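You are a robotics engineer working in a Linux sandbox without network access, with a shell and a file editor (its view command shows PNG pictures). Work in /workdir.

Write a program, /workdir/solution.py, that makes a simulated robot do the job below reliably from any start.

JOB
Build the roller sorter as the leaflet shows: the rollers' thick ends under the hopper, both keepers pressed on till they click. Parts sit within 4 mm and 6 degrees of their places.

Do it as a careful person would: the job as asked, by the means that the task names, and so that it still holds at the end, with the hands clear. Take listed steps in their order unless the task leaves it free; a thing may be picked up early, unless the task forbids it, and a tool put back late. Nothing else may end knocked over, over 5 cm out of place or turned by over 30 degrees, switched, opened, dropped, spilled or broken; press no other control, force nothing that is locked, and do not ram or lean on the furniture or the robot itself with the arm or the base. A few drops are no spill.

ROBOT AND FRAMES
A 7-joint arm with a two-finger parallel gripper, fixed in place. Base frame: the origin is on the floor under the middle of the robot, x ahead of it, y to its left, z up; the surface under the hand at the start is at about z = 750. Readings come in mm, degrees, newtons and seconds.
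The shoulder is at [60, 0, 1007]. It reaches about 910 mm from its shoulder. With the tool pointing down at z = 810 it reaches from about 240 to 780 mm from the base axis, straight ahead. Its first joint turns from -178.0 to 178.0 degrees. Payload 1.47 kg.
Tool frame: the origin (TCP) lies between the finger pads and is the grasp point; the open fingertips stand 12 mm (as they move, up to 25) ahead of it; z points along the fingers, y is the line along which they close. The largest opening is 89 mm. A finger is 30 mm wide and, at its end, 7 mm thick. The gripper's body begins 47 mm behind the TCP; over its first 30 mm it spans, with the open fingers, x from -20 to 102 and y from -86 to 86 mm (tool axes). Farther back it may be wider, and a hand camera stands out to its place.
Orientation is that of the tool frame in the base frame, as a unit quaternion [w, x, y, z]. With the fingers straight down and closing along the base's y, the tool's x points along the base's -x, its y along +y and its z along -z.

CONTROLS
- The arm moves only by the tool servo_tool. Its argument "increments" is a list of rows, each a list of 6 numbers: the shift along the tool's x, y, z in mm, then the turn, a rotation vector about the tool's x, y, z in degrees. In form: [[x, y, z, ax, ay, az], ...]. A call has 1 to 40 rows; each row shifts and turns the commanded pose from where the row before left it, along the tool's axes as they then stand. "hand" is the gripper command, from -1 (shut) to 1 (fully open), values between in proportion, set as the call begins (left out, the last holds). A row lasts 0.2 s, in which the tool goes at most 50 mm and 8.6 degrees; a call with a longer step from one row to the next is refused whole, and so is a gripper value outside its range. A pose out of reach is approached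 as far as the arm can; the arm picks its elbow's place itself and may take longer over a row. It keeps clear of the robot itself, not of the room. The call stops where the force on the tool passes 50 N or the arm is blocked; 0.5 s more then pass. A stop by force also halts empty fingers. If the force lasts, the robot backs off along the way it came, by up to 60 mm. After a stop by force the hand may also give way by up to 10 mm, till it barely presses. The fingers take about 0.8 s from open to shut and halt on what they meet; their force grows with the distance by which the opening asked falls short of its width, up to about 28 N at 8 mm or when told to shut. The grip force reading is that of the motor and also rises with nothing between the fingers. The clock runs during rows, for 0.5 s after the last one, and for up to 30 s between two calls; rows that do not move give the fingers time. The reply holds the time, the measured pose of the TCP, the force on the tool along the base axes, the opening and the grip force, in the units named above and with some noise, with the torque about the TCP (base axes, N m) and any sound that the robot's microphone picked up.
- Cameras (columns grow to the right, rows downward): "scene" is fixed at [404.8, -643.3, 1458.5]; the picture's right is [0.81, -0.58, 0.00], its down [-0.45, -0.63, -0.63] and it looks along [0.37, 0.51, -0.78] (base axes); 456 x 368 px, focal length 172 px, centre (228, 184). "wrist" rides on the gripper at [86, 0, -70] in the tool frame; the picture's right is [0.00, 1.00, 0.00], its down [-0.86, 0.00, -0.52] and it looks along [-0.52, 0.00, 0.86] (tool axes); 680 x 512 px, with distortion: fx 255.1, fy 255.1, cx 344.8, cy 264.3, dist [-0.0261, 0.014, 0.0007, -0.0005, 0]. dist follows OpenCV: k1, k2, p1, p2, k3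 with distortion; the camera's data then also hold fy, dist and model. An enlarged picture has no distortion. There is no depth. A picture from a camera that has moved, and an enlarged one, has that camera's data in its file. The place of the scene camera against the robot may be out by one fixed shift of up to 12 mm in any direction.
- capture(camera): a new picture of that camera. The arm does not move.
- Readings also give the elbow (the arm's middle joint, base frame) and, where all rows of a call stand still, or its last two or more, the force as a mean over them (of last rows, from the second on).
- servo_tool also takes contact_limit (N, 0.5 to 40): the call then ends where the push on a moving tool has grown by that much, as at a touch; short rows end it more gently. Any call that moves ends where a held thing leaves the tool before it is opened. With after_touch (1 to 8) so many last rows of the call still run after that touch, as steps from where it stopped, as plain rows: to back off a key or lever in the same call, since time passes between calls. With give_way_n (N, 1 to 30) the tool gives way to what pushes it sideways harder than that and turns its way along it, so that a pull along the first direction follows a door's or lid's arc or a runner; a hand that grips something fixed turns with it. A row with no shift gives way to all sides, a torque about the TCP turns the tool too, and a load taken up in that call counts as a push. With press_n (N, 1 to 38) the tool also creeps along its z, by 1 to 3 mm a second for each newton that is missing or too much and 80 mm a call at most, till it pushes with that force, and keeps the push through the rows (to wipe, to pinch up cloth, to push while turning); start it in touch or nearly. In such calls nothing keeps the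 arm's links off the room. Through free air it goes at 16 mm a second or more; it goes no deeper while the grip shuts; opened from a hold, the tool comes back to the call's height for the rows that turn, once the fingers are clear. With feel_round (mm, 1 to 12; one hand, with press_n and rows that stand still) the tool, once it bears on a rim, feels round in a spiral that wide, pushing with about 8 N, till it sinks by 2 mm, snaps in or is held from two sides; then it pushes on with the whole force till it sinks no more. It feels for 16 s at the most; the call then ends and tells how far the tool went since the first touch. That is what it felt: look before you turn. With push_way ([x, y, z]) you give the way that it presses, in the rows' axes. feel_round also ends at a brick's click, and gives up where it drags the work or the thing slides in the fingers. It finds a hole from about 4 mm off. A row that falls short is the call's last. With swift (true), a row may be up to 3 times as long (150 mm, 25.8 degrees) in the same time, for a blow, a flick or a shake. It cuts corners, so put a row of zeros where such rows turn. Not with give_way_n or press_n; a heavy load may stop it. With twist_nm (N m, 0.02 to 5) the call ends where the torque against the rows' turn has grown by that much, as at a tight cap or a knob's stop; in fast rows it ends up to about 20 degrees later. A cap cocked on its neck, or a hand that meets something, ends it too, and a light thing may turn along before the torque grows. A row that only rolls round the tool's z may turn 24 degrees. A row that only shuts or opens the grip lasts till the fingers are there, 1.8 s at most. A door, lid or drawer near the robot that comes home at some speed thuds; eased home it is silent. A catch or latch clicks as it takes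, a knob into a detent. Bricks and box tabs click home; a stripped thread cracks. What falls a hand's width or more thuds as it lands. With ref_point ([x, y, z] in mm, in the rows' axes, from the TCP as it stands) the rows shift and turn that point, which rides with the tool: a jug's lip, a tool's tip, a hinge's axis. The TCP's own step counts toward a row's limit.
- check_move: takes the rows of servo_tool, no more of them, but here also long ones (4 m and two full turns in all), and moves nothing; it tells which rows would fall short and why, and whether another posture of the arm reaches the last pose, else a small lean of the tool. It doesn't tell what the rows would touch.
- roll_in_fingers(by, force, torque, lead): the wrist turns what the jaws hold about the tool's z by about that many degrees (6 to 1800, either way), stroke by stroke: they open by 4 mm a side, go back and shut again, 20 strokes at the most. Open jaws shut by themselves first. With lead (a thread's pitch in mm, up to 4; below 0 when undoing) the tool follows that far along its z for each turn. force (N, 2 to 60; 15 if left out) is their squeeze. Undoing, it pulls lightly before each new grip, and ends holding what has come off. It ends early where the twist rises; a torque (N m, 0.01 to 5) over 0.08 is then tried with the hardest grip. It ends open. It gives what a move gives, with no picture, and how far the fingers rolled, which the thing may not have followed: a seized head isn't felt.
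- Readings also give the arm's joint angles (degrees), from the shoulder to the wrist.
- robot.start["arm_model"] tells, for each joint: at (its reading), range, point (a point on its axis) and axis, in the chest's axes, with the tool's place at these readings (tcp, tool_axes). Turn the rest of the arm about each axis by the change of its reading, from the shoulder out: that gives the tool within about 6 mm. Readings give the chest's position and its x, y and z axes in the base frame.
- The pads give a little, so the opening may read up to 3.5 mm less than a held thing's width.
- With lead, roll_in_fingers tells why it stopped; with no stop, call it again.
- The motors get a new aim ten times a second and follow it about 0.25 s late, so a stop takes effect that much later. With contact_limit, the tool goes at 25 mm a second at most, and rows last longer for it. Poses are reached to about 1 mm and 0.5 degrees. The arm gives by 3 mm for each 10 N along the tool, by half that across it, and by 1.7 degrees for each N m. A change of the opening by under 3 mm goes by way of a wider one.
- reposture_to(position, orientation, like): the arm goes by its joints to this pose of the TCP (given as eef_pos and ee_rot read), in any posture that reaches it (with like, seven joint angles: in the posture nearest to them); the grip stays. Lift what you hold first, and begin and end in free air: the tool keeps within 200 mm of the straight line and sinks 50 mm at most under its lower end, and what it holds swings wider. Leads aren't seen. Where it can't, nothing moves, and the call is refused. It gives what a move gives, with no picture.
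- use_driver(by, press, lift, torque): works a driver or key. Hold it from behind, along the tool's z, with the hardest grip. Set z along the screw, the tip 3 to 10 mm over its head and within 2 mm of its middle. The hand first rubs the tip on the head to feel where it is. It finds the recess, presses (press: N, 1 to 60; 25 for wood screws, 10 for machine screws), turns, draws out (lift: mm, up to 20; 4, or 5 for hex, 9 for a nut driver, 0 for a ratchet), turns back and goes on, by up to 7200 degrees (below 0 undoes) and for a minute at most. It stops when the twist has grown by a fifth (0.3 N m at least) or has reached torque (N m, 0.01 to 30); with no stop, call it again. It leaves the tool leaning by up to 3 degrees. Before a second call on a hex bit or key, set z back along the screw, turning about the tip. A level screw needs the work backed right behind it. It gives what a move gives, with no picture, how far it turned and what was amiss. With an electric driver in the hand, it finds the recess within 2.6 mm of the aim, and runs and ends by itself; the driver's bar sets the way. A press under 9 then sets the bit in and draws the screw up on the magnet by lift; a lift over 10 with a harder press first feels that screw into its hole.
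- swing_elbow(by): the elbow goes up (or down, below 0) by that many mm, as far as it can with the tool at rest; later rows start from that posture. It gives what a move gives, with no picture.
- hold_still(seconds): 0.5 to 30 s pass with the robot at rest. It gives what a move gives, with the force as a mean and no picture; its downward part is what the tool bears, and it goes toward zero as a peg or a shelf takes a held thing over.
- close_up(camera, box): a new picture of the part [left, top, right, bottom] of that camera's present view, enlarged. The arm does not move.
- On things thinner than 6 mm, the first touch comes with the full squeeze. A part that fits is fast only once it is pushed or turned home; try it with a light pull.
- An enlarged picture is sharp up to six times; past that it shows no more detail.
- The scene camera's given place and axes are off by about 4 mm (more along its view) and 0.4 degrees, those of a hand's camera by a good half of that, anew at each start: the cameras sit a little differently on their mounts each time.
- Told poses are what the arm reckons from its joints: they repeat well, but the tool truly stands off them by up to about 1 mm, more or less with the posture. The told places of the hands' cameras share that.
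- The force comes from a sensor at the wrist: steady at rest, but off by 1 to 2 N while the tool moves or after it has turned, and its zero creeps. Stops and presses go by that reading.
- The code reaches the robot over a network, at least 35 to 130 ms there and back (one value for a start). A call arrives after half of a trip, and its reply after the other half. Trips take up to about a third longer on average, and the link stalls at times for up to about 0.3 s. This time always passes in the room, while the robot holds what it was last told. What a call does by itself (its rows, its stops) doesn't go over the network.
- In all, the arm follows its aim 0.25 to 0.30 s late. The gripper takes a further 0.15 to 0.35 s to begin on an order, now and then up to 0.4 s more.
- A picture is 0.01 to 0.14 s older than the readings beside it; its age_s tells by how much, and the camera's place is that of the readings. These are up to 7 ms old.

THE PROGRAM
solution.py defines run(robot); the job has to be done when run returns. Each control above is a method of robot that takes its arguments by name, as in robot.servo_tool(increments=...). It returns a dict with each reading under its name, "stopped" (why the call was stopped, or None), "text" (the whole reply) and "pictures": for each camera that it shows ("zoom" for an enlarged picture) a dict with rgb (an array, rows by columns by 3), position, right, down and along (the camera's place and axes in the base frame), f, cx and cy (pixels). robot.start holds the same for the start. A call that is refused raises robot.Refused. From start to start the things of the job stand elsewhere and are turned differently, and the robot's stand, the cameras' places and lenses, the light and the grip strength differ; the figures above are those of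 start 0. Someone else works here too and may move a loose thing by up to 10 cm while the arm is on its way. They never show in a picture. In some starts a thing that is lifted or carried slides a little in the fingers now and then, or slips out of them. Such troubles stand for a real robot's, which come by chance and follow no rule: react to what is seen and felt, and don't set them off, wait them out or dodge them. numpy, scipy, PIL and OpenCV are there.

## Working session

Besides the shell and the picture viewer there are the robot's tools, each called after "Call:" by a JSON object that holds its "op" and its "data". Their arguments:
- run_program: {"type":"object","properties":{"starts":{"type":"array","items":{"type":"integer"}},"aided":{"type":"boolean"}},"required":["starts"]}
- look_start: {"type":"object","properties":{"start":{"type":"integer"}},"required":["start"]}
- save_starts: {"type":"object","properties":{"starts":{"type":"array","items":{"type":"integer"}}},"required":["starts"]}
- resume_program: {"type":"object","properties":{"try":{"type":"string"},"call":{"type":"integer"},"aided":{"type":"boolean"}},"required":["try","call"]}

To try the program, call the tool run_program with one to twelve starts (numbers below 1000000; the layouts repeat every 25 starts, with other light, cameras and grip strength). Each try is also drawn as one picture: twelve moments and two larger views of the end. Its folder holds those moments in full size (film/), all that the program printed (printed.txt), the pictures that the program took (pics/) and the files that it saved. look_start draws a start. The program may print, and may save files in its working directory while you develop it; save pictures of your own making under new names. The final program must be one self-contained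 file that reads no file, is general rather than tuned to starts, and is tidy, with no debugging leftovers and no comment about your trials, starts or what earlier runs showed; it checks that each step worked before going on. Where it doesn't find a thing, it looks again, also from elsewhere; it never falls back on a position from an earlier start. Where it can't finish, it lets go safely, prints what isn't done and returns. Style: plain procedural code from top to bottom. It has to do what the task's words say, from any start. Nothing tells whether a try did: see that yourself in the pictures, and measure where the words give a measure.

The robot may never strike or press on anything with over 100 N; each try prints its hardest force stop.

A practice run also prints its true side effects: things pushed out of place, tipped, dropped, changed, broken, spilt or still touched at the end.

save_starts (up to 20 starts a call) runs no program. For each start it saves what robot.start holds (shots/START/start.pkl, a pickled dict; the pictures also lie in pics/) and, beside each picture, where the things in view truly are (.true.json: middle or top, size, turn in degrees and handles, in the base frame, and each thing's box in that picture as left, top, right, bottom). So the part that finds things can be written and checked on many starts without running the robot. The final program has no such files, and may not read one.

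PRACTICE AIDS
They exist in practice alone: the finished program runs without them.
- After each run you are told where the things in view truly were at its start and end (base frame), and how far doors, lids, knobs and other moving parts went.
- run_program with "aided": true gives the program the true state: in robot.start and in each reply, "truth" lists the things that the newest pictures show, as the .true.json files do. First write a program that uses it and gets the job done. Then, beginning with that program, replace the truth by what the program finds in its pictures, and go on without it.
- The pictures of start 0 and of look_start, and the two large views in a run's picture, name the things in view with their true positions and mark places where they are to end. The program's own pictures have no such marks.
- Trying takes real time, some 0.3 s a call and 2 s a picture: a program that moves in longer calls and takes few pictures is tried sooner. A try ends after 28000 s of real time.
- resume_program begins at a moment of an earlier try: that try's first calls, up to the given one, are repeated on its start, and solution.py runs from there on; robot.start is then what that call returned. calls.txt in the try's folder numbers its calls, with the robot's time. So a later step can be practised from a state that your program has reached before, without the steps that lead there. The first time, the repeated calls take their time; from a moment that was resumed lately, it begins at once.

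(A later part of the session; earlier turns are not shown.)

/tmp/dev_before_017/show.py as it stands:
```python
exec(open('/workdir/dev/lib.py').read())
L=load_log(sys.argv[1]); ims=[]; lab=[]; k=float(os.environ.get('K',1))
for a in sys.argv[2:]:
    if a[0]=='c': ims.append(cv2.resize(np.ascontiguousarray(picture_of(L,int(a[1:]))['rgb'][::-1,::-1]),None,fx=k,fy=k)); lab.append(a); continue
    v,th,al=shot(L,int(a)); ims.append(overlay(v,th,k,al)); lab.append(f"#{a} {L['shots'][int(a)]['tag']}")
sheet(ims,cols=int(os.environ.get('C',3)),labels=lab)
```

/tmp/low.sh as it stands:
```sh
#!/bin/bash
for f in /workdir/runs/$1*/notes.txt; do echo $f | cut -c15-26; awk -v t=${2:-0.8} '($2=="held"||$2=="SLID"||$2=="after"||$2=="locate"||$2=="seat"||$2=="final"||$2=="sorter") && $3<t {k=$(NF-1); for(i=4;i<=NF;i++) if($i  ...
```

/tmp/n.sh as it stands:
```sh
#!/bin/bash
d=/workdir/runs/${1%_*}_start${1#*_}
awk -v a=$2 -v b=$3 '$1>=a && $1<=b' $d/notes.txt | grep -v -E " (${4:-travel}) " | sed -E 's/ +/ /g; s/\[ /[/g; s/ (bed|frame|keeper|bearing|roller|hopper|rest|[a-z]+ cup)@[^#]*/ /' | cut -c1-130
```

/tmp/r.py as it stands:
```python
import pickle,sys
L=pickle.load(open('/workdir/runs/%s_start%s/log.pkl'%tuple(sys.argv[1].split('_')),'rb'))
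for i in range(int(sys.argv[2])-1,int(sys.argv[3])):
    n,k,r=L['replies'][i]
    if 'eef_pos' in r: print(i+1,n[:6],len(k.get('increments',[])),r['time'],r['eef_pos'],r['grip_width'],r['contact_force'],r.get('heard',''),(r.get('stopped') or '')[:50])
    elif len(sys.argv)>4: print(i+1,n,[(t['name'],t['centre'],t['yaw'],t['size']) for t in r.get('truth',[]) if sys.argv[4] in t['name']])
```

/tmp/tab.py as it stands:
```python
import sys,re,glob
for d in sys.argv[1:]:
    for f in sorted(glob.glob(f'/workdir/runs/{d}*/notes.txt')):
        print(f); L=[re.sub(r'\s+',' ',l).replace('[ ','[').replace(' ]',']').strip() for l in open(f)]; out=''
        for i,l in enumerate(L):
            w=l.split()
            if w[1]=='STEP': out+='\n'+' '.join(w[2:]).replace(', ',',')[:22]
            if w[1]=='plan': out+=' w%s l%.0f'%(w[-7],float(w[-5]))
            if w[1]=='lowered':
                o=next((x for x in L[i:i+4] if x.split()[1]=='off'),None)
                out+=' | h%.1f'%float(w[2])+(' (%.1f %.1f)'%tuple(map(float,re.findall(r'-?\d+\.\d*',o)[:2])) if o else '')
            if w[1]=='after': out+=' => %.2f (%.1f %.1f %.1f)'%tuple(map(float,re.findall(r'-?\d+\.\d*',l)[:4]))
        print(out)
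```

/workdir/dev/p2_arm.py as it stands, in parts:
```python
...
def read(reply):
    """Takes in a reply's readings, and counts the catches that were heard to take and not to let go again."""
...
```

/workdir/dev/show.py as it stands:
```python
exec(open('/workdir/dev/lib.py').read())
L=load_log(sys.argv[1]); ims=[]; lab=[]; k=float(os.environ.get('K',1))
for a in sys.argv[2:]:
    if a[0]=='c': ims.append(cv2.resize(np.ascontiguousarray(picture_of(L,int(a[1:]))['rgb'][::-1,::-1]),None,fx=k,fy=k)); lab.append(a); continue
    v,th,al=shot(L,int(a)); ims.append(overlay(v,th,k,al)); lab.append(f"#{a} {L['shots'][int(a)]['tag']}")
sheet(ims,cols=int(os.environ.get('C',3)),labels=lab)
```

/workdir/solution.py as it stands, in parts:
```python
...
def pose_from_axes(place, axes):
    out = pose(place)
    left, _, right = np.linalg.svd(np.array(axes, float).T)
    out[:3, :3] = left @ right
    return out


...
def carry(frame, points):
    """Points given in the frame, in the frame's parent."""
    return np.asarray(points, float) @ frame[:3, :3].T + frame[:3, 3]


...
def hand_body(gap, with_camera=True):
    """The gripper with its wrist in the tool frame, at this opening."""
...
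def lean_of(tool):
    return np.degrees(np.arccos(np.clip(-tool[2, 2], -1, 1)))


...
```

Call:
{"op": "run_program", "data": {"starts": [186,187,180,181,182,183], "aided": true}}

```text
start 186: the program ran to its end; ended at 781 s after 418 calls; force stops 0; side effects: none; picture: runs/020_start186/film.png
truly, at the start (base frame, mm): sorter bed middle [709.0, 108.0, 817.0], turned -108.0 degrees; red catch cup middle [407.0, -361.0, 771.0], turned -7.0 degrees; green catch cup middle [296.0, -155.0, 771.0], turned -55.0 degrees; yellow catch cup middle [556.0, -358.0, 771.0], turned 28.0 degrees; end frame middle [526.0, 268.0, 796.0], turned -95.0 degrees; bronze bearing middle [364.0, 474.0, 760.0], turned -81.0 degrees; bronze bearing middle [329.0, 288.0, 760.0], turned -137.0 degrees; end frame middle [542.0, 382.0, 796.0], turned -84.0 degrees; bronze bearing middle [555.0, 504.0, 760.0], turned -48.0 degrees; bronze bearing middle [484.0, 68.0, 760.0], turned -30.0 degrees; stepped roller middle [633.0, -163.0, 773.0], turned 99.0 degrees; stepped roller middle [643.0, -224.0, 773.0], turned 99.0 degrees; blue hopper middle [752.0, 349.0, 772.0], turned 59.0 degrees; orange keeper middle [502.0, 201.0, 756.0], turned 117.0 degrees; orange keeper middle [679.0, 459.0, 756.0], turned -180.0 degrees
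truly, at the end (base frame, mm): sorter bed middle [709.0, 108.0, 817.0], turned -108.0 degrees; red catch cup middle [728.0, 168.0, 779.0], turned -108.0 degrees; green catch cup middle [709.0, 108.0, 779.0], turned 72.0 degrees; yellow catch cup middle [690.0, 48.0, 779.0], turned 72.0 degrees; end frame middle [744.0, 215.0, 804.0], turned -108.0 degrees; bronze bearing middle [656.0, 8.0, 830.0], turned -108.0 degrees; bronze bearing middle [695.0, -5.0, 830.0], turned 72.0 degrees; end frame middle [675.0, 2.0, 805.0], turned -108.0 degrees; bronze bearing middle [724.0, 221.0, 830.0], turned -108.0 degrees; bronze bearing middle [763.0, 209.0, 830.0], turned -108.0 degrees; stepped roller middle [731.0, 108.0, 833.0], turned -18.0 degrees; stepped roller middle [691.0, 121.0, 833.0], turned -18.0 degrees; blue hopper middle [750.0, 167.0, 875.0], turned -108.0 degrees; orange keeper middle [744.0, 215.0, 846.0], turned -107.0 degrees; orange keeper middle [675.0, 2.0, 846.0], turned 72.0 degrees; leaflet middle [934.0, 70.0, 883.0], turned -90.0 degrees
truly, parts that move: second cardboard box left flap turns from -90 (shut) to 60 (open) degrees: 7 at the start, 7 to 7 on the way, 7 at the end; second cardboard box back flap turns from -90 (shut) to 60 (open) degrees: 4.2 at the start, 4.2 to 4.2 on the way, 4.2 at the end
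The sorter is built.
calls 418 cpu 123 60 STOPPED servo_tool stopped|82 SLID 0.92 [-0.83|108 STOPPED servo_tool stopped|271 SLID 0.96 [-2.74|323 HEARD snap|346 HEARD snap|362 STOPPED servo_tool stopped|363 SLIPPED 0.00 [714.5|365 LOST hopper

start 187: the program ran to its end; ended at 656 s after 375 calls; force stops 0; side effects: none; picture: runs/020_start187/film.png
truly, at the start (base frame, mm): sorter bed middle [563.0, 4.0, 817.0], turned 1.0 degrees; red catch cup middle [487.0, -363.0, 771.0], turned 119.0 degrees; green catch cup middle [455.0, -148.0, 771.0], turned 87.0 degrees; yellow catch cup middle [643.0, -350.0, 771.0], turned -16.0 degrees; end frame middle [534.0, 272.0, 796.0], turned -110.0 degrees; bronze bearing middle [419.0, 338.0, 760.0], turned 118.0 degrees; bronze bearing middle [622.0, 126.0, 760.0], turned 124.0 degrees; end frame middle [502.0, 328.0, 796.0], turned -97.0 degrees; bronze bearing middle [536.0, 191.0, 760.0], turned 71.0 degrees; bronze bearing middle [577.0, 455.0, 760.0], turned 2.0 degrees; stepped roller middle [674.0, -139.0, 773.0], turned 80.0 degrees; stepped roller middle [663.0, -200.0, 773.0], turned 80.0 degrees; blue hopper middle [746.0, 337.0, 772.0], turned -29.0 degrees; orange keeper middle [627.0, 331.0, 756.0], turned 151.0 degrees; orange keeper middle [734.0, 171.0, 756.0], turned 85.0 degrees
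truly, at the end (base frame, mm): sorter bed middle [563.0, 4.0, 817.0], turned 1.0 degrees; red catch cup middle [500.0, 4.0, 779.0], turned 1.0 degrees; green catch cup middle [564.0, 4.0, 779.0], turned -179.0 degrees; yellow catch cup middle [626.0, 4.0, 779.0], turned 1.0 degrees; end frame middle [451.0, 3.0, 804.0], turned -179.0 degrees; bronze bearing middle [676.0, 26.0, 830.0], turned -179.0 degrees; end frame middle [675.0, 6.0, 805.0], turned -179.0 degrees; bronze bearing middle [676.0, -15.0, 830.0], turned -179.0 degrees; stepped roller middle [557.0, 25.0, 833.0], turned 91.0 degrees; stepped roller middle [557.0, -17.0, 833.0], turned 91.0 degrees; blue hopper middle [495.0, 24.0, 875.0], turned 1.0 degrees; orange keeper middle [675.0, 6.0, 846.0], turned -179.0 degrees; orange keeper middle [451.0, 3.0, 846.0], turned 1.0 degrees; roller rest middle [675.0, -170.0, 763.0], turned -10.0 degrees; leaflet middle [916.0, 139.0, 883.0], turned -89.0 degrees
truly, parts that move: second cardboard box left flap turns from -90 (shut) to 60 (open) degrees: 7 at the start, 7 to 7 on the way, 7 at the end
The sorter is built.
calls 375 cpu 84 197 STUCK bearing|320 HEARD snap|343 HEARD snap|366 SLID 0.91 [-0.78

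start 180: the program ran to its end; ended at 667 s after 384 calls; force stops 0; side effects: none; picture: runs/020_start180/film.png
truly, at the start (base frame, mm): sorter bed middle [463.0, 25.0, 817.0], turned 66.0 degrees; red catch cup middle [783.0, -305.0, 771.0], turned 78.0 degrees; green catch cup middle [664.0, -397.0, 771.0], turned 14.0 degrees; yellow catch cup middle [488.0, -370.0, 771.0], turned -11.0 degrees; end frame middle [657.0, 268.0, 796.0], turned -63.0 degrees; bronze bearing middle [422.0, 257.0, 760.0], turned 60.0 degrees; end frame middle [550.0, 240.0, 796.0], turned -107.0 degrees; bronze bearing middle [403.0, 350.0, 760.0], turned 33.0 degrees; bronze bearing middle [707.0, 80.0, 760.0], turned -70.0 degrees; stepped roller middle [533.0, -206.0, 773.0], turned 99.0 degrees; stepped roller middle [543.0, -267.0, 773.0], turned 99.0 degrees; blue hopper middle [637.0, 381.0, 772.0], turned 132.0 degrees; orange keeper middle [739.0, 193.0, 756.0], turned 169.0 degrees; orange keeper middle [694.0, -78.0, 756.0], turned 29.0 degrees
truly, at the end (base frame, mm): sorter bed middle [463.0, 25.0, 817.0], turned 66.0 degrees; red catch cup middle [437.0, -33.0, 779.0], turned -114.0 degrees; green catch cup middle [463.0, 25.0, 779.0], turned -114.0 degrees; yellow catch cup middle [488.0, 82.0, 779.0], turned 67.0 degrees; end frame middle [507.0, 127.0, 805.0], turned -114.0 degrees; bronze bearing middle [526.0, 119.0, 830.0], turned -114.0 degrees; end frame middle [418.0, -78.0, 804.0], turned -114.0 degrees; bronze bearing middle [489.0, 136.0, 830.0], turned -114.0 degrees; bronze bearing middle [436.0, -86.0, 830.0], turned -114.0 degrees; stepped roller middle [441.0, 27.0, 833.0], turned 156.0 degrees; stepped roller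 middle [479.0, 11.0, 833.0], turned 156.0 degrees; blue hopper middle [417.0, -29.0, 875.0], turned 66.0 degrees; orange keeper middle [507.0, 127.0, 846.0], turned 66.0 degrees; orange keeper middle [418.0, -78.0, 846.0], turned 66.0 degrees; roller rest middle [544.0, -234.0, 763.0], turned 9.0 degrees
truly, parts that move: second cardboard box left flap turns from -90 (shut) to 60 (open) degrees: 7 at the start, 7 to 7 on the way, 7 at the end
The sorter is built.
calls 384 cpu 89 187 SLID 1.00 [-0.31|210 SLID 1.00 [-2.03|274 SLID 0.99 [|327 STOPPED servo_tool stopped|327 HEARD snap|351 HEARD snap

start 181: the program ran to its end; ended at 753 s after 437 calls; force stops 0; side effects: none; picture: runs/020_start181/film.png
truly, at the start (base frame, mm): sorter bed middle [611.0, 29.0, 817.0], turned 83.0 degrees; red catch cup middle [585.0, -436.0, 771.0], turned 160.0 degrees; green catch cup middle [386.0, -402.0, 771.0], turned 156.0 degrees; yellow catch cup middle [456.0, -145.0, 771.0], turned -161.0 degrees; end frame middle [499.0, 237.0, 796.0], turned -84.0 degrees; bronze bearing middle [667.0, 457.0, 760.0], turned -180.0 degrees; bronze bearing middle [352.0, 240.0, 760.0], turned -5.0 degrees; end frame middle [511.0, 318.0, 796.0], turned -100.0 degrees; bronze bearing middle [459.0, 424.0, 760.0], turned -32.0 degrees; bronze bearing middle [787.0, 142.0, 760.0], turned -174.0 degrees; stepped roller middle [657.0, -248.0, 773.0], turned 120.0 degrees; stepped roller middle [688.0, -301.0, 773.0], turned 120.0 degrees; blue hopper middle [681.0, 302.0, 772.0], turned -42.0 degrees; orange keeper middle [786.0, 434.0, 756.0], turned -176.0 degrees; orange keeper middle [400.0, 223.0, 756.0], turned 1.0 degrees
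truly, at the end (base frame, mm): sorter bed middle [611.0, 29.0, 817.0], turned 83.0 degrees; red catch cup middle [603.0, -33.0, 779.0], turned -97.0 degrees; green catch cup middle [611.0, 29.0, 779.0], turned -97.0 degrees; yellow catch cup middle [618.0, 91.0, 779.0], turned -97.0 degrees; end frame middle [597.0, -82.0, 804.0], turned -97.0 degrees; bronze bearing middle [605.0, 144.0, 830.0], turned 83.0 degrees; bronze bearing middle [617.0, -85.0, 830.0], turned -97.0 degrees; end frame middle [625.0, 141.0, 805.0], turned -97.0 degrees; bronze bearing middle [645.0, 138.0, 830.0], turned -97.0 degrees; stepped roller middle [589.0, 26.0, 833.0], turned 173.0 degrees; stepped roller middle [630.0, 21.0, 833.0], turned 173.0 degrees; blue hopper middle [582.0, -36.0, 875.0], turned 83.0 degrees; orange keeper middle [625.0, 141.0, 846.0], turned 83.0 degrees; orange keeper middle [597.0, -82.0, 846.0], turned -97.0 degrees; leaflet middle [934.0, 20.0, 883.0], turned -90.0 degrees; roller rest middle [677.0, -270.0, 763.0], turned 30.0 degrees
The sorter is built.
calls 437 cpu 103 101 SLID 0.95 [|149 SLID 0.96 [-0.25|229 MISSED bearing|232 LOST bearing|252 SLID 0.98 [-2.1|257 STUCK bearing|263 STUCK bearing|269 STUCK bearing|275 STUCK bearing|281 STUCK bearing|381 HEARD snap|400 SLID 0.71 [2.14|404 HEARD snap

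start 182: the program ran to its end; ended at 761 s after 405 calls; force stops 0; side effects: none; picture: runs/020_start182/film.png
truly, at the start (base frame, mm): sorter bed middle [489.0, 88.0, 817.0], turned -153.0 degrees; red catch cup middle [768.0, -383.0, 771.0], turned -3.0 degrees; green catch cup middle [433.0, -331.0, 771.0], turned 90.0 degrees; yellow catch cup middle [579.0, -386.0, 771.0], turned -159.0 degrees; end frame middle [688.0, 303.0, 796.0], turned -100.0 degrees; bronze bearing middle [665.0, 487.0, 760.0], turned 126.0 degrees; bronze bearing middle [453.0, 257.0, 760.0], turned 179.0 degrees; end frame middle [566.0, 287.0, 796.0], turned -56.0 degrees; bronze bearing middle [567.0, 411.0, 760.0], turned 73.0 degrees; bronze bearing middle [690.0, 175.0, 760.0], turned 170.0 degrees; stepped roller middle [659.0, -133.0, 773.0], turned 110.0 degrees; stepped roller middle [681.0, -192.0, 773.0], turned 110.0 degrees; blue hopper middle [379.0, 368.0, 772.0], turned 118.0 degrees; orange keeper middle [820.0, 160.0, 756.0], turned -146.0 degrees; orange keeper middle [842.0, 329.0, 756.0], turned -30.0 degrees
truly, at the end (base frame, mm): sorter bed middle [489.0, 88.0, 817.0], turned -153.0 degrees; red catch cup middle [546.0, 116.0, 779.0], turned 27.0 degrees; green catch cup middle [490.0, 88.0, 779.0], turned -153.0 degrees; yellow catch cup middle [433.0, 59.0, 779.0], turned -153.0 degrees; end frame middle [389.0, 37.0, 805.0], turned -153.0 degrees; bronze bearing middle [380.0, 55.0, 830.0], turned 27.0 degrees; bronze bearing middle [581.0, 157.0, 830.0], turned 27.0 degrees; end frame middle [589.0, 139.0, 804.0], turned -153.0 degrees; bronze bearing middle [399.0, 19.0, 830.0], turned 27.0 degrees; bronze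 bearing middle [599.0, 121.0, 830.0], turned 27.0 degrees; stepped roller middle [505.0, 72.0, 833.0], turned -63.0 degrees; stepped roller middle [486.0, 109.0, 833.0], turned -63.0 degrees; blue hopper middle [559.0, 100.0, 875.0], turned -153.0 degrees; orange keeper middle [589.0, 139.0, 846.0], turned -153.0 degrees; orange keeper middle [389.0, 37.0, 846.0], turned -153.0 degrees; roller rest middle [676.0, -160.0, 763.0], turned 20.0 degrees
truly, parts that move: second cardboard box left flap turns from -90 (shut) to 60 (open) degrees: 7 at the start, 7 to 7 on the way, 7 at the end; second cardboard box back flap turns from -90 (shut) to 60 (open) degrees: 4.2 at the start, 4.2 to 4.2 on the way, 4.2 at the end
The sorter is built.
calls 405 cpu 171 50 SLID 0.94 [-1.74|55 STOPPED servo_tool stopped|75 SLID 0.87 [0.18|170 SLID 1.00 [1.32|239 SLID 0.95 [-0.88|301 MISSED keeper|305 LOST keeper|331 HEARD snap|341 MISSED keeper|349 MISSED keeper|372 STOPPED servo_tool stopped|372 HEARD snap|391 SLID 0.96 [

start 183: the program ran to its end; ended at 921 s after 476 calls; force stops 0; side effects: none; picture: runs/020_start183/film.png
truly, at the start (base frame, mm): sorter bed middle [525.0, -89.0, 817.0], turned -14.0 degrees; red catch cup middle [742.0, -429.0, 771.0], turned 85.0 degrees; green catch cup middle [399.0, -298.0, 771.0], turned 58.0 degrees; yellow catch cup middle [509.0, -471.0, 771.0], turned 2.0 degrees; end frame middle [619.0, 152.0, 796.0], turned -104.0 degrees; bronze bearing middle [584.0, 91.0, 760.0], turned -167.0 degrees; bronze bearing middle [491.0, 218.0, 760.0], turned 147.0 degrees; end frame middle [612.0, 218.0, 796.0], turned -80.0 degrees; bronze bearing middle [714.0, 285.0, 760.0], turned 47.0 degrees; bronze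 bearing middle [483.0, 347.0, 760.0], turned -162.0 degrees; stepped roller middle [672.0, -244.0, 773.0], turned 96.0 degrees; stepped roller middle [679.0, -306.0, 773.0], turned 96.0 degrees; blue hopper middle [720.0, 418.0, 772.0], turned 109.0 degrees; orange keeper middle [742.0, 96.0, 756.0], turned 5.0 degrees; orange keeper middle [817.0, 280.0, 756.0], turned -74.0 degrees; roller rest middle [682.0, -274.0, 763.0], turned 6.0 degrees
truly, at the end (base frame, mm): sorter bed middle [525.0, -89.0, 817.0], turned -14.0 degrees; red catch cup middle [464.0, -74.0, 779.0], turned 166.0 degrees; green catch cup middle [526.0, -89.0, 779.0], turned 166.0 degrees; yellow catch cup middle [586.0, -105.0, 779.0], turned -14.0 degrees; end frame middle [417.0, -62.0, 804.0], turned -14.0 degrees; end frame middle [634.0, -116.0, 805.0], turned -14.0 degrees; bronze bearing middle [639.0, -97.0, 830.0], turned 166.0 degrees; bronze bearing middle [629.0, -136.0, 830.0], turned 166.0 degrees; stepped roller middle [524.0, -68.0, 833.0], turned 76.0 degrees; stepped roller middle [514.0, -108.0, 833.0], turned 76.0 degrees; blue hopper middle [465.0, -53.0, 875.0], turned -14.0 degrees; orange keeper middle [417.0, -62.0, 846.0], turned 166.0 degrees; orange keeper middle [634.0, -116.0, 846.0], turned 166.0 degrees; roller rest middle [682.0, -274.0, 763.0], turned 6.0 degrees; leaflet middle [921.0, 22.0, 883.0], turned -90.0 degrees
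truly, parts that move: second cardboard box left flap turns from -90 (shut) to 60 (open) degrees: 7 at the start, 7 to 7 on the way, 7 at the end
The sorter is built.
calls 476 cpu 167 77 SLID 0.92 [|146 SLID 0.98 [-0.66|169 SLID 0.97 [-0.31|197 SLID 0.89 [-1.88|197 STUCK bearing|200 SLID 0.95 [|226 STUCK bearing|299 SLID 0.96 [-1.06|327 HEARD snap|340 STOPPED servo_tool stopped|341 SLIPPED 0.00 [814.6|343 LOST keeper|379 PRESSED -8.66 [0.|385 PRESSED -8.46 [|387 FLIP keeper|402 SLID 1.00 [-1.13|440 SLID 0.98 [-2.45|444 HEARD snap
```

```bash
cd /workdir; /tmp/n.sh 020_181 232 292 "travel|seat|seek|sorter"; echo; /tmp/n.sh 020_182 334 374 "travel|seat|seek|sorter"
```

```text
232 locate -0.10 #96
232 LOST 
239 found bearing 0.98 0.00 #98
239 plan bearing 32 30.00 30.21 True [666.53 455.13 783.12]
241 locate 0.99 #99
244 down [0.61 -0.57 -0.16] [-0.1 0. 0. ]
245 shut 32.00 32 [0.1 0.1 0.4]
246 lifted 32.00 [-0.3 -0.1 -0.8]
252 SLID 0.98 [-2.1 0.24 0.24] [-0.01 1.98 -0.01] #102
252 off [1.47 -0.75 41.92] [-0.16 -1.95 0.38]
254 held 0.99 [0.11 -0.41 -0.03] [0.02 -0. -0.01] #104
254 off [0.67 -0.07 23.51] [0.02 0.24 0.25]
256 lowered 17.52 [-0.6 -0.2 -1.2] 0
257 held 0.96 [0.09 -0.05 0.02] [0.01 -0.04 -0.01] #106
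257 off [0.16 0.54 17.6 ] [0.04 0.01 0.1 ]
257 STUCK 
260 held 0.94 [-0.11 0.15 -0.17] [0.02 -0.18 -0.01] #108
260 off [1.29 0.07 24.28] [0.09 0.22 0.17]
262 lowered 18.78 [0.2 -0.2 -0.8] 0
263 held 0.99 [0.15 -0.03 0.16] [0.03 0.01 -0.02] #110
263 off [-1.57 0.62 18.65] [0.33 -0.47 0.08]
263 STUCK 
266 held 0.99 [-0.19 0.02 -0.16] [-0. -0.18 -0. ] #112
266 off [-2.29 0.73 23.92] [0.48 -0.25 0.45]
268 lowered 19.12 [0. -0.2 0.5] 0
269 held 0.99 [0.04 -0.1 -0.05] [-0.02 -0.11 0.02] #114
269 off [-1.52 1.41 19.11] [0.24 -0.32 0.48]
269 STUCK 
272 held 1.00 [-0.01 0.22 0.05] [-0.01 -0.11 0.01] #116
272 off [-0.64 1.16 23.63] [0.17 -0.21 0.36]
274 lowered 18.65 [-0.4 -0.1 1.3] 0
275 held 0.98 [-0.02 -0.03 -0.07] [-0.04 -0.03 0.04] #118
275 off [-1.82 0.98 18.46] [-0.17 -0.39 -0.22]
275 STUCK 
278 held 1.00 [-0.12 -0.06 -0.16] [-0. -0.22 0.01] #120
278 off [-0.87 0.91 24.82] [0.24 0.34 -0.2 ]
280 lowered 19.10 [0. -0.2 0.2] 0
281 held 0.99 [0.28 -0.05 0.27] [-0.02 0.13 0.02] #122
281 off [-1.61 1.81 18.72] [0.12 -0.28 0.06]
281 STUCK 
284 held 1.00 [0. -0.14 -0.03] [-0.02 -0.06 0.02] #124
284 off [-0.43 0.9 23.5 ] [0.11 -0.21 0.01]
286 lowered -0.68 [0.4 -0.6 0.8] 0
287 held 0.99 [-0.01 -0.07 -0.12] [0. -0.1 0. ] #126
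287 off [-0.42 -0.74 -0.62] [-0.02 -0.12 -0.03]
290 after 1.00 [-0.87 -0.49 -0.23] [-0.05 -0. -0.01] #128
290 STEP bearing (112, -20, 70)
290 plan bearing 32 0.07 0.27 True [384.1 393.92 778.36]

334 after 0.97 [-0.14 -0.12 0.17] [-0.13 0.22 -0.08] #143
334 STEP keeper (112, 0, 90)
334 plan keeper 20 60.00 59.80 True [835.87 314.42 779.12]
338 rival 0.72 0.00 0.75 0.00 #144
338 locate 0.72 #145
341 down [-1.88 0.01 -6.46] [-0.1 0.3 0.2]
341 MISSED 
342 plan keeper 20 60.00 59.80 True [830.89 307.06 779.98]
346 rival 0.74 0.00 0.83 0.00 #146
346 locate 0.74 #147
349 down [-0.89 0.13 -3.18] [0.4 -0.2 -0.1]
349 MISSED 
350 plan keeper 20 60.00 59.80 True [831.8 309.07 783.49]
354 rival 0.74 0.00 0.79 0.00 #148
354 locate 0.74 #149
357 down [-0.08 -0.14 -1.06] [-0.3 0. 0. ]
358 shut 20.00 20 [-0.5 0.1 0. ]
359 lifted 20.00 [-0.6 0. -0.4]
367 held 0.86 [0.2 0.22 0.06] [0.07 0.13 -0.05] #152
367 off [0.05 -2.09 36.73] [-0.1 0.09 0.19]
369 held 0.86 [0.12 -0.56 0.06] [0.08 0.07 -0.03] #154
369 off [0.87 -1.35 15.32] [-0.16 0.05 0.27]
371 lowered 9.01 [-0.9 1.5 1.3] 1
372 STOPPED servo_tool stopped in row 3: it sank and bears again, or is held from two sides; the commanded pose is now the measure
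372 HEARD snap
373 felt 0.68 [0.2 0.4 0.3]
```

```bash
cd /workdir; python3 /tmp/tab.py 020 | grep -i -E "bearing|start" | cut -c1-200 | head -60; /tmp/low.sh 020 0.75 | head -40
```

```text
/workdir/runs/020_start180/notes.txt
bearing (-112,20,70) w32 l0 | h-0.3 (-0.4 -0.1) => 0.90 (-0.7 0.5 -0.7)
bearing (-112,-20,70) w32 l0 | h0.2 (-0.4 -0.2) => 0.93 (-1.2 -0.1 -0.3)
bearing (112,20,70) w32 l0 | h-0.4 (-0.1 -0.1) => 0.97 (0.1 0.5 -0.7)
bearing (112,-20,70) w28 l45 | h-0.1 w32 l0 | h0.6 (0.1 -0.4) => 0.92 (-0.9 0.4 -0.1)
/workdir/runs/020_start181/notes.txt
bearing (-112,20,70) w28 l15 | h-0.9 w32 l0 | h-0.3 (-0.3 -0.2) => 0.99 (0.4 0.5 -0.1)
bearing (-112,-20,70) w32 l0 | h1.1 (0.1 1.6) => 0.99 (1.0 -0.1 -0.3)
bearing (112,20,70) w32 l0 w32 l0 w32 l30 | h17.5 (0.2 0.5) | h18.8 (-1.6 0.6) | h19.1 (-1.5 1.4) | h18.6 (-1.8 1.0) | h19.1 (-1.6 1.8) | h-0.7 (-0.4 -0.7) => 1.00 (-0.9 -0.5 -0.2)
bearing (112,-20,70) w32 l0 | h-0.2 (-0.4 0.4) => 0.97 (-0.3 -0.2 -0.3)
/workdir/runs/020_start182/notes.txt
bearing (-112,20,70) w32 l1 | h0.4 (-0.6 0.0) => 0.95 (-0.6 -0.8 -0.7)
bearing (-112,-20,70) w32 l0 | h-0.1 (-0.6 0.1) => 0.97 (-0.8 -0.2 -0.8)
bearing (112,20,70) w32 l0 | h0.3 (0.6 0.4) => 0.95 (0.4 -0.0 -0.4)
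bearing (112,-20,70) w32 l15 | h-0.2 (0.6 -0.4) => 0.92 (-0.6 -0.2 -0.5)
/workdir/runs/020_start183/notes.txt
bearing (-112,20,70) w32 l0 | h-0.5 (-0.8 0.3) => 0.99 (-0.3 -0.4 -0.1)
bearing (-112,-20,70) w32 l0 | h-0.9 (-0.9 2.5) | h-0.9 (-0.6 0.2) => 0.99 (-0.9 0.0 -0.5)
bearing (112,20,70) w32 l15 | h18.9 (-0.8 -0.2) | h-0.8 (-0.8 0.0) => 0.99 (-0.2 -0.1 0.1)
bearing (112,-20,70) w32 l0 | h-0.5 (0.7 -0.2) => 0.99 (0.6 -0.4 -0.4)
/workdir/runs/020_start186/notes.txt
bearing (-112,20,70) w32 l15 | h0.6 (-0.3 0.6) => 1.00 (-0.1 -0.6 -0.4)
bearing (-112,-20,70) w32 l15 | h0.4 (0.1 -0.7) => 0.99 (-0.1 -0.9 -0.6)
bearing (112,20,70) w32 l0 | h1.0 (-0.5 1.0) => 0.95 (0.1 -0.6 0.1)
bearing (112,-20,70) w32 l0 | h1.2 (-0.3 -0.9) => 0.97 (-1.0 1.0 -0.5)
/workdir/runs/020_start187/notes.txt
bearing (-112,20,70) w32 l0 | h0.4 (-0.3 0.1) => 0.98 (-0.7 0.6 -0.3)
bearing (-112,-20,70) w32 l0 | h19.7 (1.6 -0.4) | h0.1 (0.6 -0.6) => 0.95 (0.6 -0.1 0.0)
bearing (112,20,70) w32 l0 | h0.2 (-0.5 -0.2) => 1.00 (-0.3 -0.1 -0.1)
bearing (112,-20,70) w32 l0 | h-0.2 (-0.7 -0.6) => 0.97 (0.2 -0.5 -0.3)
020_start180
319:sorter:bed:0.68#132 344:sorter:bed:0.71#140 368:sorter:bed:0.74#149 371:seat:bed:0.73#153 374:seat:bed:0.68#155 381:final:keeper:0.66#160 384:final:keeper:0.72#166 
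020_start181
232:locate:bearing:-0.10#96 263:seat:frame:0.65#111 374:sorter:bed:0.70#160 400:SLID:keeper:0.71#170 407:after:keeper:0.68#174 420:sorter:bed:0.74#176 422:sorter:bed:0.74#177 428:seat:bed:0.74#183 434:final:keeper:0.67#189 436:sorter:bed:0.73#190 
020_start182
292:seat:bed:0.61#130 305:locate:keeper:-0.04#133 326:sorter:bed:0.74#138 338:locate:keeper:0.72#145 346:locate:keeper:0.74#147 354:locate:keeper:0.74#149 402:final:cup:0.71#170 405:final:keeper:0.62#177 
020_start183
122:sorter:bed:0.72#54 276:seat:bed:0.73#126 279:seat:bed:0.72#128 304:seat:bed:0.70#138 320:sorter:bed:0.71#141 364:sorter:bed:0.73#155 373:after:keeper:0.73#162 462:seat:bed:0.69#180 464:seat:bed:0.71#182 467:seat:bed:0.68#184 476:final:keeper:0.61#197 
020_start186
297:seat:bed:0.72#130 316:sorter:bed:0.68#135 318:sorter:bed:0.68#136 330:locate:keeper:0.68#143 339:sorter:bed:0.73#144 341:sorter:bed:0.69#145 349:after:keeper:0.71#150 400:sorter:bed:0.74#158 402:sorter:bed:0.73#159 405:seat:bed:0.74#163 414:sorter:bed:0.70#167 415:final:keeper:0.73#170 
020_start187
358:sorter:bed:0.73#154 360:sorter:bed:0.70#155 361:seat:bed:0.67#157 363:seat:bed:0.68#159 366:seat:bed:0.70#161 372:final:hopper:0.74#170 375:final:keeper:0.61#174 
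```

```bash
cd /workdir; cat > /tmp/inc.py <<'E'
import sys,pickle,numpy as np
from scipy.spatial.transform import Rotation as Ro
np.set_printoptions(precision=2,suppress=True,linewidth=200)
d='/workdir/runs/%s_start%s'%tuple(sys.argv[1].split('_')); L=pickle.load(open(d+'/log.pkl','rb')); R=L['replies']
a,b=int(sys.argv[2]),int(sys.argv[3]); yaw=float(sys.argv[4]); B=Ro.from_euler('z',yaw,degrees=True).as_matrix()
def P(r):
    w,x,y,z=r['ee_rot']; return np.array(r['eef_pos']),Ro.from_quat([x,y,z,w]).as_matrix()
for i in range(a-1,b):
    n,k,r=R[i]
    if n!='servo_tool': continue
    p0,M=P(R[i-1][2]); p1,M1=P(r); inc=np.array(k['increments'])
    print(i+1,len(inc),k.get('contact_limit'),'cmd',(M@inc[:,:3].sum(0))@B,'got',(p1-p0)@B,'pos',(p1-P(R[a-2][2])[0])@B,'turn',(M@inc[:,3:].sum(0))@B,Ro.from_matrix(M1@M.T).as_rotvec(degrees=True)@B,'S' if r['stopped'] else '',r['contact_force'])
E
python3 /tmp/inc.py 020_181 253 287 83
```

```text
Traceback (most recent call last):
  File "/tmp/inc.py", line 11, in <module>
    p0,M=P(R[i-1][2]); p1,M1=P(r); inc=np.array(k['increments'])
         ~^^^^^^^^^^^
  File "/tmp/inc.py", line 7, in P
    w,x,y,z=r['ee_rot']; return np.array(r['eef_pos']),Ro.from_quat([x,y,z,w]).as_matrix()
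            ~^^^^^^^^^^
KeyError: 'ee_rot'
```

```bash
cd /workdir; python3 - <<'E'
s=open('/tmp/inc.py').read()
s=s.replace("def P(r):","def Q(i):\n    while 'ee_rot' not in R[i][2]: i-=1\n    return R[i][2]\ndef P(r):").replace("P(R[i-1][2])","P(Q(i-1))").replace("P(R[a-2][2])","P(Q(a-2))")
open('/tmp/inc.py','w').write(s)
E
python3 /tmp/inc.py 020_181 250 287 83
```

```text
250 10 8.0 cmd [ -1.83  -1.68 -49.91] got [ -2.46  -2.12 -49.6 ] pos [ -2.46  -2.12 -49.6 ] turn [-0.   -0.03 -0.18] [ 0.27 -0.26 -0.16]  [-0.1, 0.0, -0.8]
253 4 8.0 cmd [  0.86  -1.86 -18.26] got [  0.78  -1.42 -18.8 ] pos [ -1.68  -3.53 -68.4 ] turn [ 1.97  0.   -0.06] [ 2.11  0.15 -0.37]  [0.0, 0.0, -0.9]
255 1 8.0 cmd [-0.02  0.18 -0.41] got [-0.09 -0.11  0.1 ] pos [ -1.77  -3.64 -68.3 ] turn [-0.09  0.06 -0.24] [0. 0. 0.]  [-0.1, -0.1, -0.9]
256 30 15.0 cmd [ -0.02   0.14 -35.99] got [ 0.47 -0.55 -6.1 ] pos [ -1.3   -4.19 -74.4 ] turn [0. 0. 0.] [-0.33 -0.02  0.01] S [-0.6, -0.2, -1.2]
258 2 None cmd [-0.    0.01  6.44] got [0.28 1.04 6.6 ] pos [ -1.02  -3.15 -67.8 ] turn [0. 0. 0.] [-0.03 -0.   -0.48]  [0.3, -0.2, -1.1]
259 1 8.0 cmd [-0.12 -0.32 -0.11] got [-1.34 -0.57  0.  ] pos [ -2.36  -3.72 -67.8 ] turn [-0.06  0.04  0.25] [0.03 0.   0.48]  [-0.1, 0.2, -0.7]
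261 1 8.0 cmd [ 0.04  0.02 -0.08] got [0.19 0.12 0.  ] pos [ -2.18  -3.59 -67.8 ] turn [-0.21  0.02 -0.07] [0. 0. 0.]  [0.0, 0.0, -0.9]
262 30 15.0 cmd [  0.02   0.14 -35.99] got [ 3.31 -0.7  -5.5 ] pos [  1.13  -4.29 -73.3 ] turn [0. 0. 0.] [-0.7  -0.35  0.19] S [0.2, -0.2, -0.8]
264 2 None cmd [-0.04  0.04  5.3 ] got [ 0.01 -0.1   5.2 ] pos [  1.14  -4.39 -68.1 ] turn [0. 0. 0.] [ 0.   -0.08  0.14]  [-0.1, 0.0, -0.8]
265 1 8.0 cmd [-0.11 -0.    0.1 ] got [ 0.01 -0.1  -0.1 ] pos [  1.16  -4.49 -68.2 ] turn [0.14 0.18 0.08] [0. 0. 0.]  [0.0, 0.1, -0.9]
267 1 8.0 cmd [-1.48 -0.05 -0.18] got [-1.28 -0.26  0.2 ] pos [ -0.12  -4.75 -68.  ] turn [-0.23  0.03 -0.24] [0. 0. 0.]  [0.2, 0.0, -1.1]
268 30 15.0 cmd [  0.32  -0.13 -35.99] got [ 0.57 -0.53 -5.  ] pos [  0.45  -5.28 -73.  ] turn [0. 0. 0.] [-0.24  0.24  0.06] S [0.0, -0.2, 0.5]
270 2 None cmd [-0.02  0.04  4.89] got [-0.74  0.31  4.8 ] pos [ -0.3   -4.97 -68.2 ] turn [0. 0. 0.] [0. 0. 0.]  [0.0, 0.0, -0.6]
271 1 8.0 cmd [0.17 0.25 0.03] got [ 0.   0.  -0.1] pos [ -0.3   -4.97 -68.3 ] turn [ 0.04  0.12 -0.17] [-0.01  0.08 -0.14]  [-0.2, -0.1, -0.7]
273 1 8.0 cmd [0.88 0.05 0.17] got [ 0.71 -0.01 -0.3 ] pos [  0.41  -4.99 -68.6 ] turn [-0.11 -0.   -0.02] [-0.03 -0.04 -0.59]  [0.1, -0.2, -0.8]
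274 30 15.0 cmd [  0.15  -0.14 -36.01] got [ 0.68  0.18 -4.7 ] pos [  1.09  -4.8  -73.3 ] turn [0. 0. 0.] [-0.24  0.35  0.03] S [-0.4, -0.1, 1.3]
276 2 None cmd [0.01 0.04 5.19] got [-0.27  0.57  5.3 ] pos [  0.82  -4.23 -68.  ] turn [0. 0. 0.] [ 0.13 -0.35  0.45]  [0.3, 0.0, -0.5]
277 1 8.0 cmd [-1.09  0.    0.31] got [-0.65 -0.48  0.5 ] pos [  0.18  -4.71 -67.5 ] turn [ 0.08  0.09 -0.08] [ 0.36  0.05 -0.36]  [0.0, 0.1, -0.7]
279 1 8.0 cmd [ 0.11 -1.27 -0.55] got [ 0.09 -0.69 -0.7 ] pos [  0.26  -5.41 -68.2 ] turn [-0.29  0.02  0.07] [-0.11  0.02  0.11]  [0.0, 0.0, -1.0]
280 30 15.0 cmd [  0.11   0.17 -35.99] got [ 0.52 -0.14 -5.  ] pos [  0.78  -5.55 -73.2 ] turn [0. 0. 0.] [-0.36  0.01  0.11] S [0.0, -0.2, 0.2]
282 2 None cmd [-0.01  0.01  5.1 ] got [-0.97 -0.32  5.2 ] pos [ -0.19  -5.87 -68.  ] turn [0. 0. 0.] [0. 0. 0.]  [-0.2, 0.0, -0.8]
283 1 8.0 cmd [-0.33  1.57  0.13] got [-0.37  1.37 -0.5 ] pos [ -0.56  -4.5  -68.5 ] turn [ 0.2   0.05 -0.04] [0. 0. 0.]  [0.1, -0.2, -0.9]
285 1 8.0 cmd [-0.19  1.6  -0.1 ] got [-0.38  2.27  0.3 ] pos [ -0.94  -2.23 -68.2 ] turn [-0.07 -0.02  0.05] [0. 0. 0.]  [0.0, 0.0, -0.7]
286 30 15.0 cmd [  0.07  -0.13 -35.99] got [  0.89  -0.7  -24.5 ] pos [ -0.04  -2.93 -92.7 ] turn [0. 0. 0.] [-0.01  0.22 -0.06] S [0.4, -0.6, 0.8]
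```

```bash
cd /workdir; python3 - <<'E'
import pickle
R=pickle.load(open('/workdir/runs/020_start181/log.pkl','rb'))['replies']
for i in (258,259,262,264): print(i,R[i-1][2]['text'][:700],'\n')
E
```

```text
258 time: 453.4
eef_pos: [604.2, 142.3, 878.4]
ee_rot: [0.018, 0.967, -0.064, 0.245]
contact_force: [0.3, -0.2, -1.1]
torque: [0.02, 0.02, 0.0]
grip_width: 32.0
grasp_force: 27.6
joint angles: [-34.5, 19.6, 52.0, 124.1, -60.8, 28.6, 70.9]
elbow: [190.0, -39.1, 1272.1]
joints allow a turn about the tool's z of: [110.0, -250.0]
chest position: [-0.2, -0.1, 1007.0]
chest axes: [[1.0, 0.0, 0.0], [0.0, 1.0, 0.0], [0.0, 0.0, 1.0]] 

259 time: 454.2
eef_pos: [604.6, 140.9, 878.4]
ee_rot: [0.017, 0.968, -0.06, 0.245]
contact_force: [-0.1, 0.2, -0.7]
torque: [-0.03, 0.0, -0.01]
grip_width: 32.0
grasp_force: 27.2
joint angles: [-34.9, 19.6, 52.0, 124.2, -60.7, 28.2, 70.1]
elbow: [189.0, -40.0, 1272.0]
joints allow a turn about the tool's z of: [110.0, -250.0]
chest position: [-0.2, -0.1, 1007.0]
chest axes: [[1.0, 0.0, 0.0], [0.0, 1.0, 0.0], [0.0, 0.0, 1.0]] 

262 time: 458.5
eef_pos: [605.6, 144.3, 872.9]
ee_rot: [0.014, 0.966, -0.059, 0.251]
contact_force: [0.2, -0.2, -0.8]
torque: [-0.03, 0.03, -0.01]
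grip_width: 32.0
grasp_force: 27.9
joint angles: [-33.2, 20.3, 50.2, 124.2, -63.5, 27.0, 72.7]
elbow: [194.1, -38.8, 1270.1]
joints allow a turn about the tool's z of: [110.0, -250.0]
chest position: [-0.2, -0.1, 1007.0]
chest axes: [[1.0, 0.0, 0.0], [0.0, 1.0, 0.0], [0.0, 0.0, 1.0]]
stopped in row 13: the force on the tool changed by as much as was asked; the commanded pose now lies on the row's line, as far along as the tool got 

264 time: 459.9
eef_pos: [605.7, 144.3, 878.1]
ee_rot: [0.013, 0.966, -0.058, 0.251]
contact_force: [-0.1, 0.0, -0.8]
torque: [0.01, -0.01, 0.0]
grip_width: 32.0
grasp_force: 27.3
joint angles: [-33.8, 19.6, 51.0, 124.2, -62.0, 27.1, 71.5]
elbow: [190.0, -38.0, 1272.1]
joints allow a turn about the tool's z of: [110.0, -250.0]
chest position: [-0.2, -0.1, 1007.0]
chest axes: [[1.0, 0.0, 0.0], [0.0, 1.0, 0.0], [0.0, 0.0, 1.0]] 
```

```bash
cd /workdir; export OMP_NUM_THREADS=1; K=0.6 C=3 python3 dev/show.py 020_182 145 147 149; grep -E "^(3|4|5|6|7|8|9|1.|2.|3.) found keeper|^3[345]. (locate|rival)" runs/020_start182/notes.txt | cut -c1-140; python3 /tmp/r.py 020_182 335 359 "orange keeper" | cut -c1-250 | grep -E "842|84[0-9]|servo" | cut -c1-200
```

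```text
19 found keeper 0.94 0.00 keeper@[845.4 328.4 761. ]y150.2 #12
20 found keeper 0.75 0.00 keeper@[823.6 158.2 760.4]y33.8 #13
338 rival 0.72 0.00 0.75 0.00 keeper@[842.9 328.1 759.7]y-29.8 #144
338 locate 0.72 keeper@[842.8 327.9 757.5]y150.2 #145
346 rival 0.74 0.00 0.83 0.00 keeper@[842.3 327.3 761.2]y150.3 #146
346 locate 0.74 keeper@[842.7 328.1 757.6]y150.2 #147
354 rival 0.74 0.00 0.79 0.00 keeper@[842.5 327.9 759.7]y150.2 #148
354 locate 0.74 keeper@[842.9 328.1 757.5]y150.2 #149
335 servo_ 1 569.0 [587.3, 136.8, 940.4] 88.7 [-0.4, 0.1, -0.9]  
337 servo_ 20 575.6 [835.5, 314.0, 844.8] 88.7 [-0.3, 0.2, -0.1]  
338 close_up [('orange keeper', [589.0, 139.0, 846.0], -153.0, [20.0, 84.0, 12.0]), ('orange keeper', [842.0, 329.0, 756.0], -30.0, [20.0, 84.0, 12.0])]
339 servo_ 2 592.4 [835.4, 314.1, 844.7] 31.6 [-0.1, 0.2, 0.2]  
340 servo_ 1 593.1 [835.5, 314.0, 844.7] 31.6 [-0.2, 0.3, 0.0]  
341 servo_ 17 597.2 [837.2, 314.8, 785.9] 31.6 [-0.1, 0.3, 0.2]  
342 servo_ 3 598.5 [835.9, 314.4, 844.9] 31.6 [-0.1, -0.4, 0.0]  
343 servo_ 2 607.4 [835.5, 314.7, 899.7] 31.6 [0.1, 0.3, -0.6]  
345 servo_ 12 611.2 [831.0, 306.6, 845.4] 31.6 [0.1, 0.4, -0.1]  
346 close_up [('orange keeper', [589.0, 139.0, 846.0], -153.0, [20.0, 84.0, 12.0]), ('orange keeper', [842.0, 329.0, 756.0], -30.0, [20.0, 84.0, 12.0])]
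347 servo_ 2 633.5 [830.8, 306.6, 845.1] 31.6 [-0.4, 0.3, 0.2]  
348 servo_ 1 634.3 [830.8, 306.5, 845.1] 31.6 [-0.4, 0.2, 0.2]  
349 servo_ 17 638.2 [831.7, 307.2, 783.2] 31.6 [0.4, -0.2, -0.1]  
350 servo_ 3 639.6 [830.3, 306.6, 844.9] 31.6 [0.2, -0.3, 0.0]  
351 servo_ 2 648.7 [830.4, 306.3, 900.8] 31.6 [0.2, -0.3, 0.0]  
353 servo_ 11 652.3 [832.4, 309.3, 849.1] 31.6 [-0.5, 0.0, 0.1]  
354 close_up [('orange keeper', [589.0, 139.0, 846.0], -153.0, [20.0, 84.0, 12.0]), ('orange keeper', [842.0, 329.0, 756.0], -30.0, [20.0, 84.0, 12.0])]
355 servo_ 2 672.4 [832.3, 309.2, 849.1] 31.6 [0.2, -0.2, -0.1]  
356 servo_ 1 673.2 [832.3, 309.2, 849.1] 31.6 [0.2, -0.2, -0.1]  
357 servo_ 17 677.1 [832.1, 309.2, 784.5] 31.6 [-0.3, 0.0, 0.0]  
358 servo_ 2 678.5 [832.1, 309.2, 784.5] 20.0 [-0.5, 0.1, 0.0]  
359 servo_ 4 679.9 [831.9, 308.8, 814.0] 20.0 [-0.6, 0.0, -0.4]  
```

View /tmp/m.png

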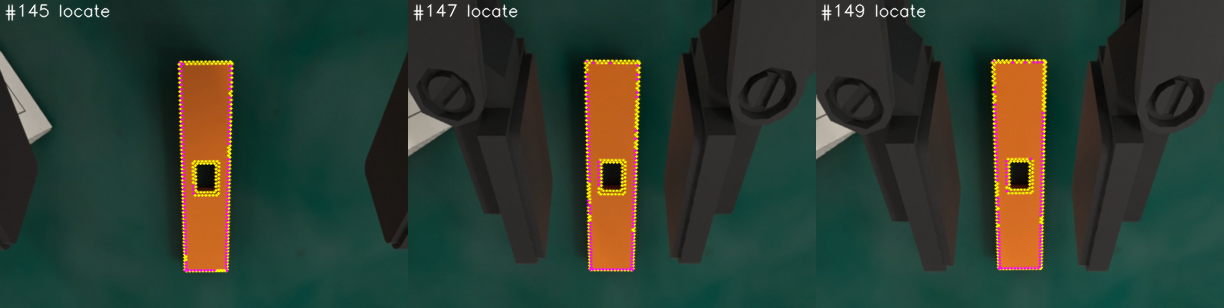

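```bash
cd /workdir; python3 - <<'E'
import pickle
R=pickle.load(open('/workdir/runs/020_start182/log.pkl','rb'))['replies']
for i in (341,349,357): print(i,R[i-1][2]['stopped'],R[i-1][2]['joint angles'],R[i-1][2]['torque'],R[i-1][2]['elbow'],R[i-1][2]['ee_rot'],'\n')
E
cat > /tmp/low60.py <<'E'
import sys,pickle,glob,re
sys.path.insert(0,'/workdir'); import solution as S, numpy as np
from solution import *
for d in sorted(glob.glob('/workdir/runs/0[12][0-9]_*')):
    try: N=open(d+'/notes.txt').read().split('\n'); R=pickle.load(open(d+'/log.pkl','rb'))['replies']
    except: continue
    if int(d.split('/')[-1][:3])<13: continue
    for l in N:
        w=l.split()
        if len(w)>1 and w[1]=='down':
            r=R[int(w[0])-1][2]; q=r['ee_rot']; T=pose_from_axes(r['eef_pos'],Rotation.from_quat(q[1:]+q[:1]).as_matrix().T)
            if lean_of(T)>40 or r['stopped']:
                hb=hand_body(r['grip_width']); lows=[carry(T,s)[:,2].min()-750 for s in hb['solids']]
                print(d[-12:],w[0],'lean %.0f'%lean_of(T),'gap',r['grip_width'],'STOP' if r['stopped'] else '    ',np.round(lows,0),'camup',T[2,0].round(2))
E
python3 /tmp/low60.py
```

```text
341 None [6.9, 78.2, 23.9, 44.5, 52.6, 30.0, -97.2] [-0.05, -0.01, -0.02] [352.0, 57.0, 1020.0] [-0.25, 0.746, 0.438, 0.435] 

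349 None [6.6, 75.2, 21.4, 49.2, 58.7, 29.6, -101.2] [0.03, 0.03, 0.06] [352.1, 53.1, 1033.9] [-0.249, 0.749, 0.434, 0.434] 

357 None [6.3, 75.6, 22.8, 48.8, 56.3, 29.3, -99.7] [-0.02, -0.02, -0.03] [351.9, 52.9, 1032.9] [-0.25, 0.75, 0.434, 0.432] 

013_start152 235 lean 60 gap 39.5      [ 36.  63.   4.  13.  19.   5.  13.  19. 113.  83.] camup 0.87
013_start155 254 lean 45 gap 39.7      [ 51. 104.   5.  17.  27.   4.  17.  27. 115.  97.] camup 0.71
014_start156 331 lean 45 gap 88.8      [ 43.  96.   5.  17.  28.   5.  17.  28. 108.  89.] camup 0.71
014_start157 278 lean 45 gap 88.7      [ 43.  96.   5.  17.  28.   5.  17.  27. 107.  89.] camup 0.71
014_start157 310 lean 60 gap 31.5      [ 36.  63.   5.  14.  20.   5.  14.  20. 113.  83.] camup 0.87
014_start158 101 lean 60 gap 66.1      [ 40.  68.  11.  20.  26.  11.  20.  26. 117.  88.] camup 0.87
014_start158 419 lean 60 gap 31.6      [ 35.  63.   4.  12.  19.   4.  13.  19. 112.  83.] camup 0.86
014_start158 441 lean 60 gap 31.9      [ 35.  62.   4.  12.  18.   4.  12.  18. 112.  82.] camup 0.87
015_start159 203 lean 45 gap 88.8      [ 42.  95.   4.  16.  27.   4.  16.  27. 107.  88.] camup 0.71
016_start160 47 lean 45 gap 66.0      [ 49. 110.  14.  26.  37.  14.  26.  37.   2.  33.] camup -0.71
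016_start161 90 lean 59 gap 64.4 STOP [ 48.  78.  18.  27.  33.  19.  27.  34. 125.  96.] camup 0.86
016_start161 96 lean 45 gap 64.4 STOP [ 61. 114.  18.  30.  40.  17.  29.  40. 126. 107.] camup 0.71
016_start161 102 lean 58 gap 64.4 STOP [ 49.  80.  18.  27.  33.  18.  27.  33. 124.  96.] camup 0.85
016_start161 121 lean 60 gap 64.4 STOP [ 47.  74.  18.  26.  32.  18.  26.  32. 124.  94.] camup 0.87
016_start161 127 lean 60 gap 64.4 STOP [ 46.  74.  18.  26.  32.  17.  26.  32. 124.  94.] camup 0.87
016_start161 133 lean 60 gap 64.4 STOP [ 46.  74.  18.  27.  33.  17.  26.  32. 124.  94.] camup 0.87
016_start176 44 lean 45 gap 66.1      [ 56. 118.  21.  33.  44.  21.  33.  44.   9.  40.] camup -0.71
016_start176 57 lean 45 gap 65.5      [ 53. 114.  18.  30.  40.  18.  30.  40.   5.  36.] camup -0.71
016_start176 70 lean 45 gap 65.5      [ 52. 114.  18.  30.  40.  17.  29.  40.   5.  36.] camup -0.71
016_start177 234 lean 60 gap 39.6      [ 36.  63.   5.  13.  19.   5.  13.  20. 113.  83.] camup 0.87
018_start162 72 lean 60 gap 88.8      [ 28.  55.   3.  12.  18.   3.  12.  18. 105.  75.] camup 0.87
018_start162 102 lean 60 gap 88.8      [ 31.  58.   6.  14.  20.   6.  14.  20. 108.  78.] camup 0.87
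018_start162 161 lean 60 gap 88.8      [ 30.  57.   5.  14.  20.   5.  14.  20. 107.  78.] camup 0.87
018_start162 238 lean 60 gap 88.8      [ 30.  58.   6.  14.  20.   5.  14.  20. 108.  78.] camup 0.87
020_start180 225 lean 45 gap 39.6      [ 51. 104.   4.  16.  27.   4.  16.  27. 115.  97.] camup 0.71
020_start181 391 lean 45 gap 88.8      [ 45.  98.   7.  19.  29.   6.  18.  29. 109.  91.] camup 0.71
020_start182 43 lean 45 gap 64.1      [ 66. 119.  23.  35.  45.  22.  34.  45. 131. 112.] camup 0.71
020_start182 301 lean 15 gap 88.7 STOP [ 65. 160.  13.  29.  46.  12.  29.  46.  51.  76.] camup -0.26
020_start182 341 lean 60 gap 31.6      [ 41.  68.  11.  19.  25.  11.  19.  25. 119.  89.] camup 0.87
020_start182 349 lean 60 gap 31.6      [ 39.  66.   8.  16.  23.   8.  16.  22. 116.  86.] camup 0.87
020_start182 357 lean 60 gap 31.6      [ 41.  68.   9.  18.  24.   9.  18.  24. 118.  88.] camup 0.87
020_start183 355 lean 60 gap 31.8      [ 35.  62.   4.  12.  18.   3.  12.  18. 112.  82.] camup 0.87
020_start183 430 lean 60 gap 88.9      [ 32.  59.   7.  15.  21.   7.  15.  21. 109.  79.] camup 0.87
```

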